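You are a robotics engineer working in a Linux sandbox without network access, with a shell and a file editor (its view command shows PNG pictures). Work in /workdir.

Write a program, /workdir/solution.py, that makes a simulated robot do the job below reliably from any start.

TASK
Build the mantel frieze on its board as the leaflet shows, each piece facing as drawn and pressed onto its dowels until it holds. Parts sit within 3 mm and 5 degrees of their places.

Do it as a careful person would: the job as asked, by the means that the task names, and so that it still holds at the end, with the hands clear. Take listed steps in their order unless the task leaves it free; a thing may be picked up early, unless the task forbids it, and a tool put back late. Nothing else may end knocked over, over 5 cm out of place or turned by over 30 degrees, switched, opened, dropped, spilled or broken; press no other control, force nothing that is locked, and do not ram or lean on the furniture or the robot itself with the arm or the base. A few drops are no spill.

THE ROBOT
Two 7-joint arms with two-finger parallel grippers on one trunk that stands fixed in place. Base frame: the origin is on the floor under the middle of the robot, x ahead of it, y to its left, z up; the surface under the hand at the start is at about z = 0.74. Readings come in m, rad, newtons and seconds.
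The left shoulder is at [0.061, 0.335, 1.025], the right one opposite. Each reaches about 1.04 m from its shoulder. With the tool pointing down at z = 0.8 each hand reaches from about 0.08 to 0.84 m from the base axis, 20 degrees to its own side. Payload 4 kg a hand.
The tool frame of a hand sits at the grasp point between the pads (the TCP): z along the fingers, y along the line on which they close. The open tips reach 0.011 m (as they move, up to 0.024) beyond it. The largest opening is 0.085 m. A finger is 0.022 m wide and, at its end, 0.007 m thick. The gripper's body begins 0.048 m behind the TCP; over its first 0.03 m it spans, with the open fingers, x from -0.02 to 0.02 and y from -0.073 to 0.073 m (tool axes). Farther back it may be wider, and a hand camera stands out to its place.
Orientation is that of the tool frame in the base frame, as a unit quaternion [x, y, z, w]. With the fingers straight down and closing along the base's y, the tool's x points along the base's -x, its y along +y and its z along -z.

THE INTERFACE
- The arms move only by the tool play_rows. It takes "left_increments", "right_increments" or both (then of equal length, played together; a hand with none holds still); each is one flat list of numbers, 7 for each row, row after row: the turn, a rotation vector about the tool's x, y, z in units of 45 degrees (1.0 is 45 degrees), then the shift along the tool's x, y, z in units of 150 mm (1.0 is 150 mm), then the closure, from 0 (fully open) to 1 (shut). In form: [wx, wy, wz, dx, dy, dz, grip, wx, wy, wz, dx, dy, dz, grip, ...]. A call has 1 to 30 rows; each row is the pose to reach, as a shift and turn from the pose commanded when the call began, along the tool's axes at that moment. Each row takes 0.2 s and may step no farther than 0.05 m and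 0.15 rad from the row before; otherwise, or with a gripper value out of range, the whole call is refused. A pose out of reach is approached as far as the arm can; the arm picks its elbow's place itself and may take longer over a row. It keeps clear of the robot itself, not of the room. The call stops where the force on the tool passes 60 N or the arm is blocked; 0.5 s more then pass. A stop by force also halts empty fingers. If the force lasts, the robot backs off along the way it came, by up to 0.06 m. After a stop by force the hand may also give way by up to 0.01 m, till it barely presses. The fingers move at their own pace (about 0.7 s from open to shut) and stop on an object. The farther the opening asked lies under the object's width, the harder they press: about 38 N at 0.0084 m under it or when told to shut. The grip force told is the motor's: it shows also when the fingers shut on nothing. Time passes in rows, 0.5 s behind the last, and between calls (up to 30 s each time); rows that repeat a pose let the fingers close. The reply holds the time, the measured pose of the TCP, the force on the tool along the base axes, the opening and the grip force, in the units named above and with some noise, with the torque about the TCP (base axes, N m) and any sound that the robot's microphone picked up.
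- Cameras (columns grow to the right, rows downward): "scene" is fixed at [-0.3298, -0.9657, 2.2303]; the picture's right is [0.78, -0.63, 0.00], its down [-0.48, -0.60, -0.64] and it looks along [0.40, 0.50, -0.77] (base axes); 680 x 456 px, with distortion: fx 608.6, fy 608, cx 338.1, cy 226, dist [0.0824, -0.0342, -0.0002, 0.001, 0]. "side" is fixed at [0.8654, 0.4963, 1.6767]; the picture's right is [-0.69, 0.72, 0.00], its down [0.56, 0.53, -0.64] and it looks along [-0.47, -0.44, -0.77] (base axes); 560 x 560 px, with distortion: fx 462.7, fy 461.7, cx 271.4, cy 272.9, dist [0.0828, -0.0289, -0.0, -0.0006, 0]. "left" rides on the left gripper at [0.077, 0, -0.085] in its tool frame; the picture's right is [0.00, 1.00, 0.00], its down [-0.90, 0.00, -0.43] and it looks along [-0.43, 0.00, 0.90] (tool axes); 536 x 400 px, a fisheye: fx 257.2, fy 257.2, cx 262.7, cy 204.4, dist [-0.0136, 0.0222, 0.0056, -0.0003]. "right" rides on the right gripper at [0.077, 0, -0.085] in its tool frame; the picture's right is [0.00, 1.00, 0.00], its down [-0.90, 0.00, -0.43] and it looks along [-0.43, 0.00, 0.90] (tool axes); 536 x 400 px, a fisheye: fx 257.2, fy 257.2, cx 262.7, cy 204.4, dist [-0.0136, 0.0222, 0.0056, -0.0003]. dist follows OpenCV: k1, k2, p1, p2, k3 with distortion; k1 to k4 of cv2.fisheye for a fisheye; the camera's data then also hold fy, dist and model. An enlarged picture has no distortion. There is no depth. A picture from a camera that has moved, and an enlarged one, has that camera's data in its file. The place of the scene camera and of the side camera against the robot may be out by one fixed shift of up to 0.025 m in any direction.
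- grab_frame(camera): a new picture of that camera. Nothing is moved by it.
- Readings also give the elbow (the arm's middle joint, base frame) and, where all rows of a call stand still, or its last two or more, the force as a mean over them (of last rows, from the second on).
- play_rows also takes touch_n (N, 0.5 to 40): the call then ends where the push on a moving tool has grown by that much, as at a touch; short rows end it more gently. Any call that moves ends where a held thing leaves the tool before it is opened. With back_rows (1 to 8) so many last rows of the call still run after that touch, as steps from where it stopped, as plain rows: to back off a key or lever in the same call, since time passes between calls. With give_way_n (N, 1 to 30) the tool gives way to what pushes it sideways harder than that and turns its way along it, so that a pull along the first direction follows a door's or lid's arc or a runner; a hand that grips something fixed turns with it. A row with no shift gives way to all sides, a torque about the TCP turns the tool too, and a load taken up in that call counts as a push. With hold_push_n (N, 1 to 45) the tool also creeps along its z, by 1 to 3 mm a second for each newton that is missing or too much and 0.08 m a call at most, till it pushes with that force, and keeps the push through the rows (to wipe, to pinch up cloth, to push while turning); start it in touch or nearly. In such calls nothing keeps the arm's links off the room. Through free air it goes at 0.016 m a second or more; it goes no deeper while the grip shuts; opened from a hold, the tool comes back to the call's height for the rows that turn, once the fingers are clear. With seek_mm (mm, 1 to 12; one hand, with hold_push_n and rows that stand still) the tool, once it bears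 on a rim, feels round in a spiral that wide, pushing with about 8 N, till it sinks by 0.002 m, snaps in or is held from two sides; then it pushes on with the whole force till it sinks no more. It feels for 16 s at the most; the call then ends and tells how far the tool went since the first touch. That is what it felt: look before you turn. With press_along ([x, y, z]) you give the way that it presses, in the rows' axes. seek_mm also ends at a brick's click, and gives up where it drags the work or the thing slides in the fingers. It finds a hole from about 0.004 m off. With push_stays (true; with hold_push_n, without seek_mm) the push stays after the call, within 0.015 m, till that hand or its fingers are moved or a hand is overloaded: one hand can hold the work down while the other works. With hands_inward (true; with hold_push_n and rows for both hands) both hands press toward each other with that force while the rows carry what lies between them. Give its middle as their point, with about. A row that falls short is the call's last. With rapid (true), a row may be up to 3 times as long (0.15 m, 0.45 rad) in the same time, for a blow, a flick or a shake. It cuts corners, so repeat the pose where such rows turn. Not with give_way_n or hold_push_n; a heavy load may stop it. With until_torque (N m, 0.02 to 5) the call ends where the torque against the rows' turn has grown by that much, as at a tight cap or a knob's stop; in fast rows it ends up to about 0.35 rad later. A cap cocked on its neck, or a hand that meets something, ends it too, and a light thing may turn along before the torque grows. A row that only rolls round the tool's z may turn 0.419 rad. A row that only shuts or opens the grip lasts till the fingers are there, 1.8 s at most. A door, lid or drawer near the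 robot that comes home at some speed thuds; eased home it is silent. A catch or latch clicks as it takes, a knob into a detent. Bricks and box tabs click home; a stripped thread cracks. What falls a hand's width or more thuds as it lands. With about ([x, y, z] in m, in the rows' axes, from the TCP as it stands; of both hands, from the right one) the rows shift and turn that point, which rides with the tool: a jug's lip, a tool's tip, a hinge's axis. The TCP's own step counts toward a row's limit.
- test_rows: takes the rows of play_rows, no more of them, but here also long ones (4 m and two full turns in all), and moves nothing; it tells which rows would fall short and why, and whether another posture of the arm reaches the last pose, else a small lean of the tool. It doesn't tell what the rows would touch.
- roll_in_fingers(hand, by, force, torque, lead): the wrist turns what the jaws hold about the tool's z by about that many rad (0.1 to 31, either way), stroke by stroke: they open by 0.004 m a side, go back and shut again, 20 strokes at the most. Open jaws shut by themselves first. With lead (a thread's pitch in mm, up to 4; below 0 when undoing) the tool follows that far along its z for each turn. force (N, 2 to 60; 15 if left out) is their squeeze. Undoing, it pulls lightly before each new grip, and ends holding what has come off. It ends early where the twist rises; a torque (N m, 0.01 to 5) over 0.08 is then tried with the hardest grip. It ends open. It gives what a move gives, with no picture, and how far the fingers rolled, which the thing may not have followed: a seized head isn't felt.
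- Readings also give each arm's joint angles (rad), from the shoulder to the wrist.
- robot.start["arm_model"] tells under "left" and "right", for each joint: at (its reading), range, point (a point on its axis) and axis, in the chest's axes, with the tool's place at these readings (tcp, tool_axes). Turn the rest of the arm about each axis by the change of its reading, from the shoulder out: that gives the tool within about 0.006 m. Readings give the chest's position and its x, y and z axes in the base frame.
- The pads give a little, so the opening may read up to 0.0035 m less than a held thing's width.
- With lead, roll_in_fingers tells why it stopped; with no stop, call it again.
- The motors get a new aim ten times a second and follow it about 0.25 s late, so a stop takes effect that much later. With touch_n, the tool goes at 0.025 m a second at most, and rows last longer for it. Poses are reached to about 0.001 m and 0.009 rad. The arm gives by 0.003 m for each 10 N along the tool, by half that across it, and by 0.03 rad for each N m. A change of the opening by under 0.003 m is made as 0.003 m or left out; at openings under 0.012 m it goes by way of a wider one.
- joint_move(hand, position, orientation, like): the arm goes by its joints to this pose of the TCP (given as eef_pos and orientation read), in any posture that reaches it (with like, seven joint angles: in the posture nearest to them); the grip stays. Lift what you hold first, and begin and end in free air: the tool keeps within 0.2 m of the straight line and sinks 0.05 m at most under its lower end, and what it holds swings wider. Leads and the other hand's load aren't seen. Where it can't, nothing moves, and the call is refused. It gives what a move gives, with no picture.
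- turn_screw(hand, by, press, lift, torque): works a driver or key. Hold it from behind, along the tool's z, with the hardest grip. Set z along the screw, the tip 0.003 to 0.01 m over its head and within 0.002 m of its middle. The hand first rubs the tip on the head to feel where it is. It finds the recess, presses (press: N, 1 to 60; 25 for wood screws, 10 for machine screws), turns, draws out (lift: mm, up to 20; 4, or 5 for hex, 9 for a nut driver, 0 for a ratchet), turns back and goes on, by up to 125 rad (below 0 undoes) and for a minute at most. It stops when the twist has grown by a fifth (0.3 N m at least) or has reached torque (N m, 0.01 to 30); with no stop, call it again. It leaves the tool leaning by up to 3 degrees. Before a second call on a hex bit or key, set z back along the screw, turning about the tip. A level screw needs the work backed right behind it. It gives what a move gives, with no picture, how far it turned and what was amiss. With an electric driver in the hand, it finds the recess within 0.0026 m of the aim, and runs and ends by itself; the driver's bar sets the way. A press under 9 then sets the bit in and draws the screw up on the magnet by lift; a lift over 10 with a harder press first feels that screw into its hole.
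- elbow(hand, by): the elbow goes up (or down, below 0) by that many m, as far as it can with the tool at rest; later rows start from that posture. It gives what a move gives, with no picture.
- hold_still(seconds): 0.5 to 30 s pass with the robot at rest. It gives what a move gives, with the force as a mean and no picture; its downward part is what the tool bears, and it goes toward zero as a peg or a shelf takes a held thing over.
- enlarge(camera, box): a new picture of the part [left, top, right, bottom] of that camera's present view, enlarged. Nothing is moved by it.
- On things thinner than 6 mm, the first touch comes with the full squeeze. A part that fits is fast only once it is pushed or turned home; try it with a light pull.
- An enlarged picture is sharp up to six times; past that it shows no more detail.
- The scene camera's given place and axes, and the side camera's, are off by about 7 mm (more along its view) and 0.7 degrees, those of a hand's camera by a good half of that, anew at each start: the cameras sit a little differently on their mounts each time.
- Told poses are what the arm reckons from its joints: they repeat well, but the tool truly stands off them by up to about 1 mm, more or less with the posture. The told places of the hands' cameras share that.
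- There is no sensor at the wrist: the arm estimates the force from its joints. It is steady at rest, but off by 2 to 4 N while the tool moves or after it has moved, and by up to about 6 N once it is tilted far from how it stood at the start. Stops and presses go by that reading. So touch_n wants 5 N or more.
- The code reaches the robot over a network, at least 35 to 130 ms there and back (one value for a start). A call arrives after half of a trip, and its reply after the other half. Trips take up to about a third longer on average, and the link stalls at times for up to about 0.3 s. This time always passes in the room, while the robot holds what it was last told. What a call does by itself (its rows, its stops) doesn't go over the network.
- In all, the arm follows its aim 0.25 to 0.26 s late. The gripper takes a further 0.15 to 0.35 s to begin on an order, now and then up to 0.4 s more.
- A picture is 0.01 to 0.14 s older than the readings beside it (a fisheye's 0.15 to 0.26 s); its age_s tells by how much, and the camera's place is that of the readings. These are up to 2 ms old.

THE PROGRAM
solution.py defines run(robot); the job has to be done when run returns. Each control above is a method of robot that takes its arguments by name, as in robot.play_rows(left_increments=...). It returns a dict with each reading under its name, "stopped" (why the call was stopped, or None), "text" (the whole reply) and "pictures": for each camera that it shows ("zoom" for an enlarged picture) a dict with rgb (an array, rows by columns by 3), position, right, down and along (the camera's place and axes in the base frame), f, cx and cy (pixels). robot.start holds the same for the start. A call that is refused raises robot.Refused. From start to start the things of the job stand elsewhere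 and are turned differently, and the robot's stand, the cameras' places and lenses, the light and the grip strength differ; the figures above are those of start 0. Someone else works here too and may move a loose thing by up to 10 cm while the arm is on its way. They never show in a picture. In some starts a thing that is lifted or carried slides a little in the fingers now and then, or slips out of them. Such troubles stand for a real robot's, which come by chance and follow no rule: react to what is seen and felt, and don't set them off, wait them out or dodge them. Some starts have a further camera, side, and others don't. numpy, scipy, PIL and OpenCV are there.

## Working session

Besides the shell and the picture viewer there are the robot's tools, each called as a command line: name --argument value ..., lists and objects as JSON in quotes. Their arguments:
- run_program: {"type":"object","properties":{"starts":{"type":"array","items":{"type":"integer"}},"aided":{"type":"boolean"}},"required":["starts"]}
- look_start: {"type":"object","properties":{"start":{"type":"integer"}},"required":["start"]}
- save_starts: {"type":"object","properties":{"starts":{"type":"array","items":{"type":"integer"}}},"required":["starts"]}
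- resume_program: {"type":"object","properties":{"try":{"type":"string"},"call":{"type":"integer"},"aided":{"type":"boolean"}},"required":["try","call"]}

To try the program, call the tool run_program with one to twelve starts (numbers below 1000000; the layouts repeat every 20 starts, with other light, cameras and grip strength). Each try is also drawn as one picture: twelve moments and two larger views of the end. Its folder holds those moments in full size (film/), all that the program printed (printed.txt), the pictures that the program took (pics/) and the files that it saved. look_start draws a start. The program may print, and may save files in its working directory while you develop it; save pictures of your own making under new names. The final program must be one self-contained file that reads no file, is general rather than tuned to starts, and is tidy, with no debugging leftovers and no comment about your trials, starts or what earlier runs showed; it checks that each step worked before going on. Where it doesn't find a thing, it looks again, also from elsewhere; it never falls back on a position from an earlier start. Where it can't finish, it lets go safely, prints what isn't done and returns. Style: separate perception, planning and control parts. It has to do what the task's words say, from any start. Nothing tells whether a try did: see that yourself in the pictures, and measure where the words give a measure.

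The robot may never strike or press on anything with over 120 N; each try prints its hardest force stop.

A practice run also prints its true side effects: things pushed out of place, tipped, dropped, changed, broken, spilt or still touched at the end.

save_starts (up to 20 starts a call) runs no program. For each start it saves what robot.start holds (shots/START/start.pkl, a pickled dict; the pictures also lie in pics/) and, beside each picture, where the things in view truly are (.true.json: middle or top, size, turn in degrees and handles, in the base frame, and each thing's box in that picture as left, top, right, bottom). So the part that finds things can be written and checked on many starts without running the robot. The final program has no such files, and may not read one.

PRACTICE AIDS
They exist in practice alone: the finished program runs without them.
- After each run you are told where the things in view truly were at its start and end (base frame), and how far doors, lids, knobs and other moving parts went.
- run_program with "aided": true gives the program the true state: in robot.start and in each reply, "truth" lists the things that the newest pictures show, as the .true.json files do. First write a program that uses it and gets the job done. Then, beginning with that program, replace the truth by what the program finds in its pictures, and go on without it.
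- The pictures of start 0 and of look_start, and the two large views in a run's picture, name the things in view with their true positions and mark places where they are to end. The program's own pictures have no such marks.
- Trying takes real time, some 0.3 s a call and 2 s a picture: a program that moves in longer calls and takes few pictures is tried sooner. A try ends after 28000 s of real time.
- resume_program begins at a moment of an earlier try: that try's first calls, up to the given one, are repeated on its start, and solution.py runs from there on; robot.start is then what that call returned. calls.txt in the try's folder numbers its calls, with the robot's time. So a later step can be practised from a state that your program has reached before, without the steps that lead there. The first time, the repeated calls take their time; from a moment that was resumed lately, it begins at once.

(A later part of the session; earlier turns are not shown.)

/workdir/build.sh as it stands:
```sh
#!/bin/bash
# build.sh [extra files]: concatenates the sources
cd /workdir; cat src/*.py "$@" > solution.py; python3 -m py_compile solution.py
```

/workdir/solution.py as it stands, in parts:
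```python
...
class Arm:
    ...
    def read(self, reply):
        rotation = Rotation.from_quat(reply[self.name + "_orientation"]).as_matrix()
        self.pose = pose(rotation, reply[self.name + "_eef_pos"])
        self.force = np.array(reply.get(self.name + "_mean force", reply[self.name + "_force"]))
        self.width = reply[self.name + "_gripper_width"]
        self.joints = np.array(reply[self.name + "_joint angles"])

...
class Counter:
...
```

View /workdir/v/a.png

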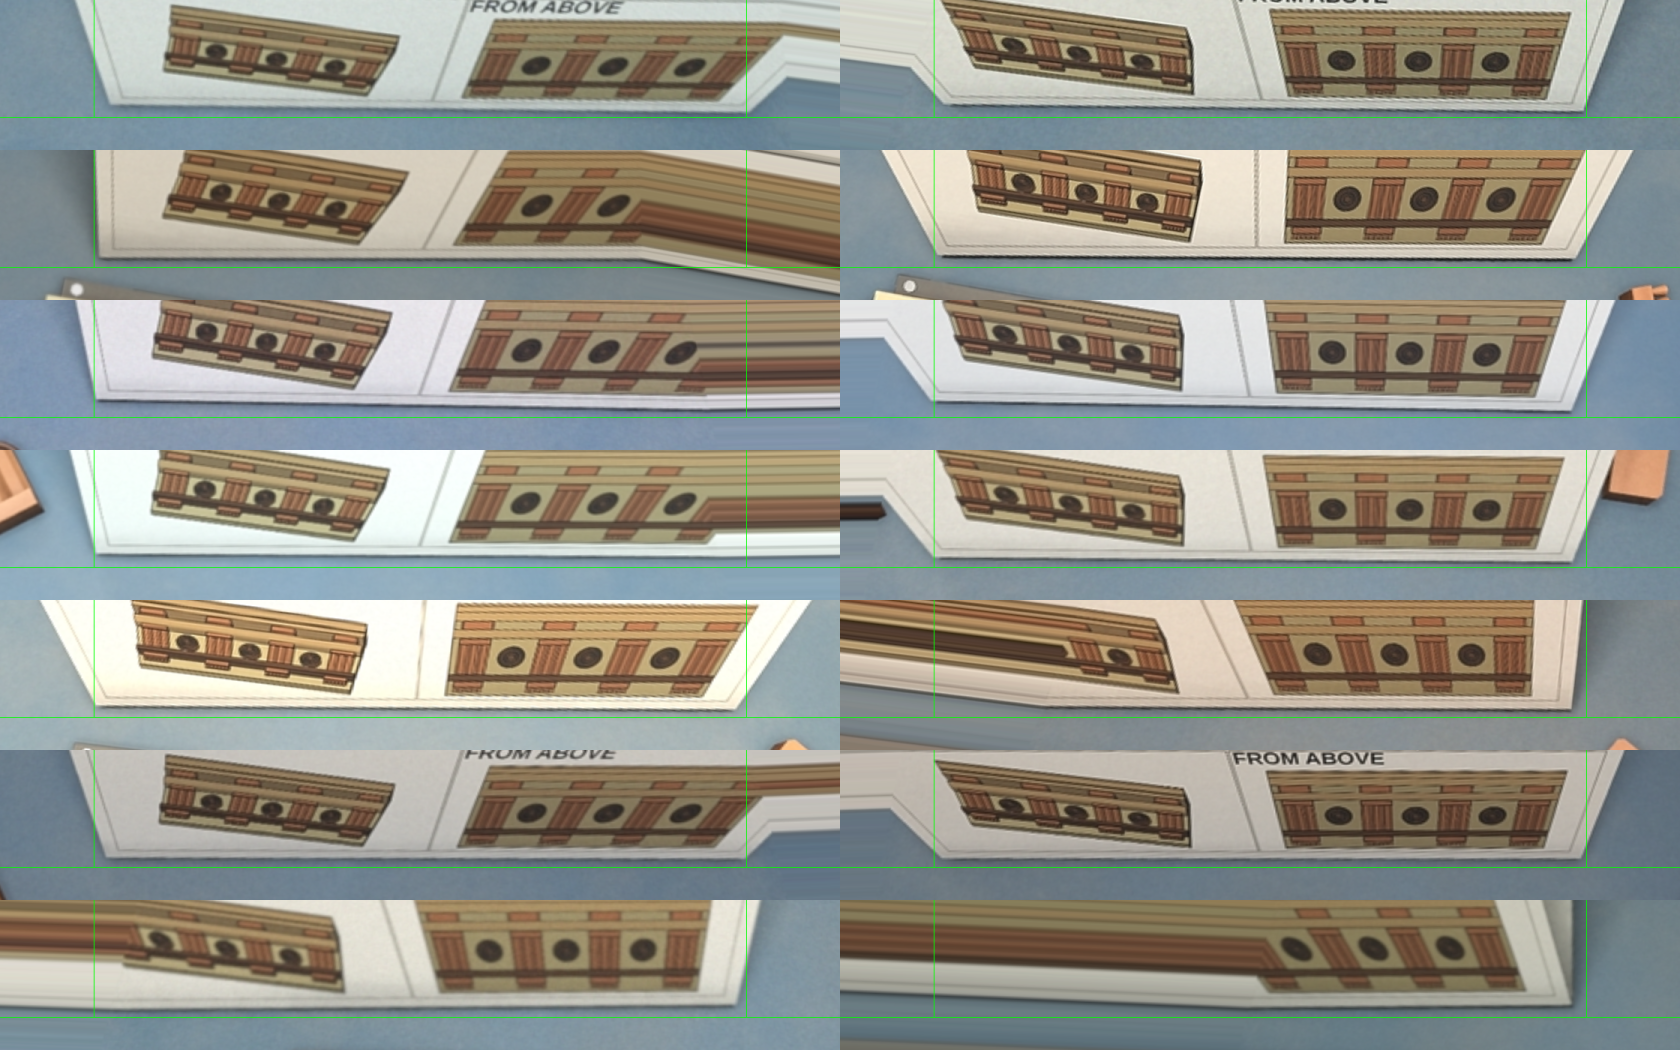

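```bash
cd /workdir && ./build.sh && awk 'length>110{c++} length>100{d++} END{print c,d,NR}' solution.py; awk 'length>110{print FILENAME":"FNR": "$0}' src/*.py | cut -c1-190; python3 - <<'E'
import ast,re,collections
s=open('solution.py').read(); t=ast.parse(s)
names=collections.Counter(re.findall(r'[A-Za-z_][A-Za-z_0-9]*',s))
defs=set()
for n in ast.walk(t):
    if isinstance(n,(ast.FunctionDef,ast.ClassDef)): defs.add(n.name)
    if isinstance(n,ast.Name) and isinstance(n.ctx,ast.Store): defs.add(n.id)
    if isinstance(n,ast.Attribute) and isinstance(n.ctx,ast.Store): defs.add(n.attr)
    if isinstance(n,ast.arg): defs.add(n.arg)
print([d for d in defs if names[d]<2])
loads={n.attr for n in ast.walk(t) if isinstance(n,ast.Attribute) and isinstance(n.ctx,ast.Load)}
print({n.attr for n in ast.walk(t) if isinstance(n,ast.Attribute) and isinstance(n.ctx,ast.Store)}-loads)
for f in ast.walk(t):
    if isinstance(f,ast.FunctionDef):
        L={n.id for n in ast.walk(f) if isinstance(n,ast.Name) and isinstance(n.ctx,ast.Load)}
        S={n.id for n in ast.walk(f) if isinstance(n,ast.Name) and isinstance(n.ctx,ast.Store)}|{a.arg for a in f.args.args}
        if S-L-{'_','self'}: print(f.name,S-L)
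E
sed -n 156,163p src/45_plan.py
```

```text
59 175 2548
src/20_parts.py:178: FENCE_BOXES = [BOARD_BOX + np.array([(-x, -y, 0), (x, y, FENCE_LEVEL)]) * MM for x, y in np.eye(2) * FENCE_WIDTH]
src/25_scene.py:71:         return Boxes(groups + [(piece.pose, piece.kind.boxes) for piece in self.pieces if piece is not without])
src/34_calibrate.py:21:                               + [change[:3] / (6 * MM), change[3:6] / 0.02, rotation_vector(place)[:2] / 0.002])
src/34_calibrate.py:24:     return mount @ from_twist(change[:6]), board @ from_twist(change[6:]), np.sqrt(np.mean(misses(change) ** 2))
src/38_pieces.py:84:             patch = cv2.getRectSubPix(np.pad(self.field, 1), tuple(map(int, 2 * (half + slack) + 1)), tuple(middle + 1.0))
src/38_pieces.py:91:                     inside = self.outline(kind, place, views, centre[:2] - half * self.CELL, (2 * half + 1,) * 2)
src/38_pieces.py:150:     lying = shift(*piece.middle[:2], height) @ turn(EZ, np.arctan2(piece.pose[1, 1], piece.pose[0, 1]) - np.pi / 2)
src/38_pieces.py:152:     share, place, piece.kind = max(((*match_end_face(end_view, kind, lying @ turn(EZ, yaw) @ rest, slides), kind)
src/39_fallen.py:47:             points = apply(scene.board, np.vstack([ring(circle(radius, 8) + (x, y), 2, z) for z in (0, DOWEL_HEIGHT)]))
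src/39_fallen.py:70:         parallax = np.round(self._cells(place[:3, 3] + np.outer(heights, EZ)) - self._cells(place[:3, 3])).astype(int)
src/39_fallen.py:73:         total = sliding_window_view(self.layers, (2 * reach + 1,) * 2, (1, 2))[self._layer(angles), row, column].sum(0)
src/39_fallen.py:102:     return np.abs(apply(piece.kind.settled(piece.pose, scene.table_height), corners) - apply(piece.pose, corners)).max()
src/39_fallen.py:112:             and all(solid.distance(apply(inverse(place), points)).min() > -2.5 * MM for place, solid in solids))
src/39_fallen.py:132:         totals = np.array([sum(each.scores(shapes[end], shift(*centre) @ attitude, heights, slack) for each in maps)
src/39_fallen.py:164:     return max(fits, key=lambda fit: strip_merit(views, kind, fit) if kind.is_long else fit.evidence, default=None)
src/39z_track.py:85:     fit = max((fit_board_near(scene, view, shift(z=height) @ lying, focus, spread, (9, 5, 3)) for height in (0, suspected)),
src/39z_track.py:105:     fits = [fit_shape(views, piece.kind.shape, tool @ slide @ held, spread, (10, 6, 4, 3), tool, blockers, 500)
src/45_plan.py:32:                                        ((-0.019, -width / 2, -0.06), (0.019, width / 2, finger_reach(width) - (0.052 if width < 0.035 else 0.046)))])])
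src/45_plan.py:51:             angles, gaps, offsets = np.arange(0, 360, 7.5), gaps + [8.7, 14, 29], [0, 6, -6, 12, -12, 19, -19, 27, -27]
src/45_plan.py:57:             depths = {round(((kind.hull.corners @ down).max() - line @ down - gap - 0.011 * abs(across @ down))
src/45_plan.py:71:                     tools.append(pose(np.c_[side * across, side * closing, along], tip - finger_reach(width) * along))
src/45_plan.py:109:             members = members[(tilt_of(tools) < STEEPEST) & (hand.lowest(tools) > self.scene.table_height + 1.0 * MM)]
src/45_plan.py:111:             cost = np.stack([self._strain(arm, tools) for arm in self.arms], 1) + (tilt_of(tools[0]) / easy_tilt) ** 2
src/45_plan.py:127:         stretch = np.array([np.linalg.norm(points[:, :2] - arm.reach.shoulder[:2], axis=1) for arm in self.arms])
src/45_plan.py:148:             free = (body.gaps(places, obstacles, 0.02) > 0.012) & (self.scene.inside_table(corners).min(1) > 0.015)
src/45_plan.py:194:         for places, extras in self._stages(piece, self.scene.obstacles(piece, room), [piece.kind.nearest_rest(piece.pose)]):
src/45_plan.py:196:             best = np.argsort((self._rate(self.grips[piece.kind], places) + takings.min(0)).min(1) + extras)[:20]
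src/45_plan.py:197:             costs = self._rate(self.grips[piece.kind], places[best], obstacles) + takings.min(0) + extras[best, None]
src/45_plan.py:217:             for rests, count in (([kind.rests[0]], 1), (kind.rests if rest[2, 2] < -0.5 else [kind.rests[0], rest], 3)):
src/45_plan.py:223:         return self._move(piece, takings, direct, *ends[at_end[:, direct].argmin()]) if np.isfinite(cost) else None
src/45_plan.py:235:         costs, extras = np.concatenate([self._rate(grips, places) for places, _ in groups]), extras + self.REGRIP_COST
src/45_plan.py:271:                     for way in self._meetings(kind, self.arms[giver], first[giver], last[1 - giver], obstacles)]
src/45_plan.py:275:                 goal = places[some[leavings[:, (1 - giver) * len(grips.poses) + take].argmin()]] @ inverse(symmetry)
src/45_plan.py:300:                 apart = (giver.reach.wrist(places @ holds[0]) - taker.reach.wrist(places @ holds[1]))[:, 1] * giver.side
src/45_plan.py:301:                 strain = sum(self._strain(arm, places @ hold, (np.eye(4),)) + arm.reach.strain(places @ hold @ STAND_OFF)
src/45_plan.py:317:             inside = np.array([self.scene.inside_table(apply(step @ piece.pose, kind.hull.corners)).min() for step in way])
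src/45_plan.py:325:         """Arm, pose and shift of shut fingertips that slide a piece to where it is easier to grip, or None."""
src/45_plan.py:330:         for _, way in sorted(self._slides(piece, obstacles, top[2] - self.scene.table_height), key=lambda slide: slide[0]):
src/45_plan.py:332:             costs = np.array([self._strain(arm, tools) + self._strain(arm, way[-1] @ tools) for arm in self.arms])
src/45_plan.py:346:                 tools.append(piece.pose @ fingertips_on(kind.crown + np.r_[offset, 0] + kind.away * aside * EX, yaw, pitch))
src/45_plan.py:366:                  + (0.4 * turn_between(arm.aim, tools) if attitude is None else 2 * turn_between(attitude, tools)))
src/45_plan.py:371:         obstacles = self._obstacles_for(arm) if self.arms[1 - self.arms.index(arm)].load else self.scene.obstacles()
src/45_plan.py:398:             across = [arm.reach.pulled_in(shift(z=max(floor - low, 0)) @ tool) for tool, low in zip(way, lowest)]
src/60_control.py:85:         arm.aim = arm.pose if reply["stopped"] else goal @ from_twist(share * miss)     # readings scatter round the aim
src/60_control.py:95:             if not self._move(arm, part[-1], pressing, "play_rows", **{arm.name + "_increments": arm.rows(part)}, **options):
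src/60_control.py:116:         view = View(picture, tool @ arm.mount, arm.blockers(tool, margin, 7) + other.blockers(other.pose, margin))
src/70_job.py:12:     CALIBRATION = ((170, 0, 0.11), (80, -15, 0.13), (0, 0, 0.13), (0, -25, 0.03), (0, 22, 0.05))    # yaw, pitch, y
src/70_job.py:78:             fit = max((fit_board(view, way, [0.006, 0.006, 0.005, 0.01, 0.01, 0.02], (24, 12, 5, 3)) for way in ways),
src/70_job.py:109:         scene.table_outline, scene.stand = overview.table_outline(), overview.stand(scene.board) or scene.stand
src/70_job.py:129:         return sorted(ends, key=lambda end: min(self.planner.viewpoint(arm, end[0], 0.19, -EZ - 1.1 * end[1])[0]
src/70_job.py:136:         found = [new for new in found if new.kind.hull.distance(apply(inverse(new.pose), piece.middle)) < 0.01]
src/70_job.py:139:                 end_view = self.look_at(end, 0.19, end + box_corners((-0.035,) * 3, (0.035,) * 3), -EZ - 1.1 * outward)
src/70_job.py:180:         """The likeliest loose pieces of this kind, or else those that may have been taken for another kind."""
src/70_job.py:192:             piece = min(self.candidates(kind), key=lambda piece: np.linalg.norm(piece.middle - near) - piece.askew)
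src/70_job.py:450:         self.body.play(arm, [bearing] * 2 + straight(bearing, way @ bearing, 0.006) + [way @ bearing], pressing=True)
src/70_job.py:460:         while body.glide(arm, shift(*lean_on) @ tool, step=0.004, pressing=True) and "snap" not in body.sounds:
src/70_job.py:464:             lean_on += np.r_[force[:2] * self.GIVE, -np.clip((self.PRESS_FORCE + 3 - force[2]) * 0.4, 2, 5) * MM]
src/70_job.py:502:                 for _ in range(len(kind.slots) - sum(piece.holds for piece in self.scene.pieces if piece.kind is kind))]
src/70_job.py:592:         print(f"Not finished: {reason}. Still to be fitted: {', '.join(kind.name for kind in job.missing())}.")
['on_level']
{'count'}

    def resting_place(self, arm):
        """A pose on the table in which the arm can leave its load as it now holds it, or None."""
        piece, hand = arm.load, Boxes([(np.eye(4), hand_boxes(arm.width, FINGER_SLACK))])
        tools = np.array(piece.kind.all_rests) @ arm.hold
        rest = piece.kind.all_rests[np.argmin(tilt_of(tools) + np.maximum(-hand.lowest(tools), 0) / (5 * MM))]
        for places, costs in self._stages(piece, self.scene.obstacles(without=piece), [rest]):
            tools = places @ arm.hold
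```

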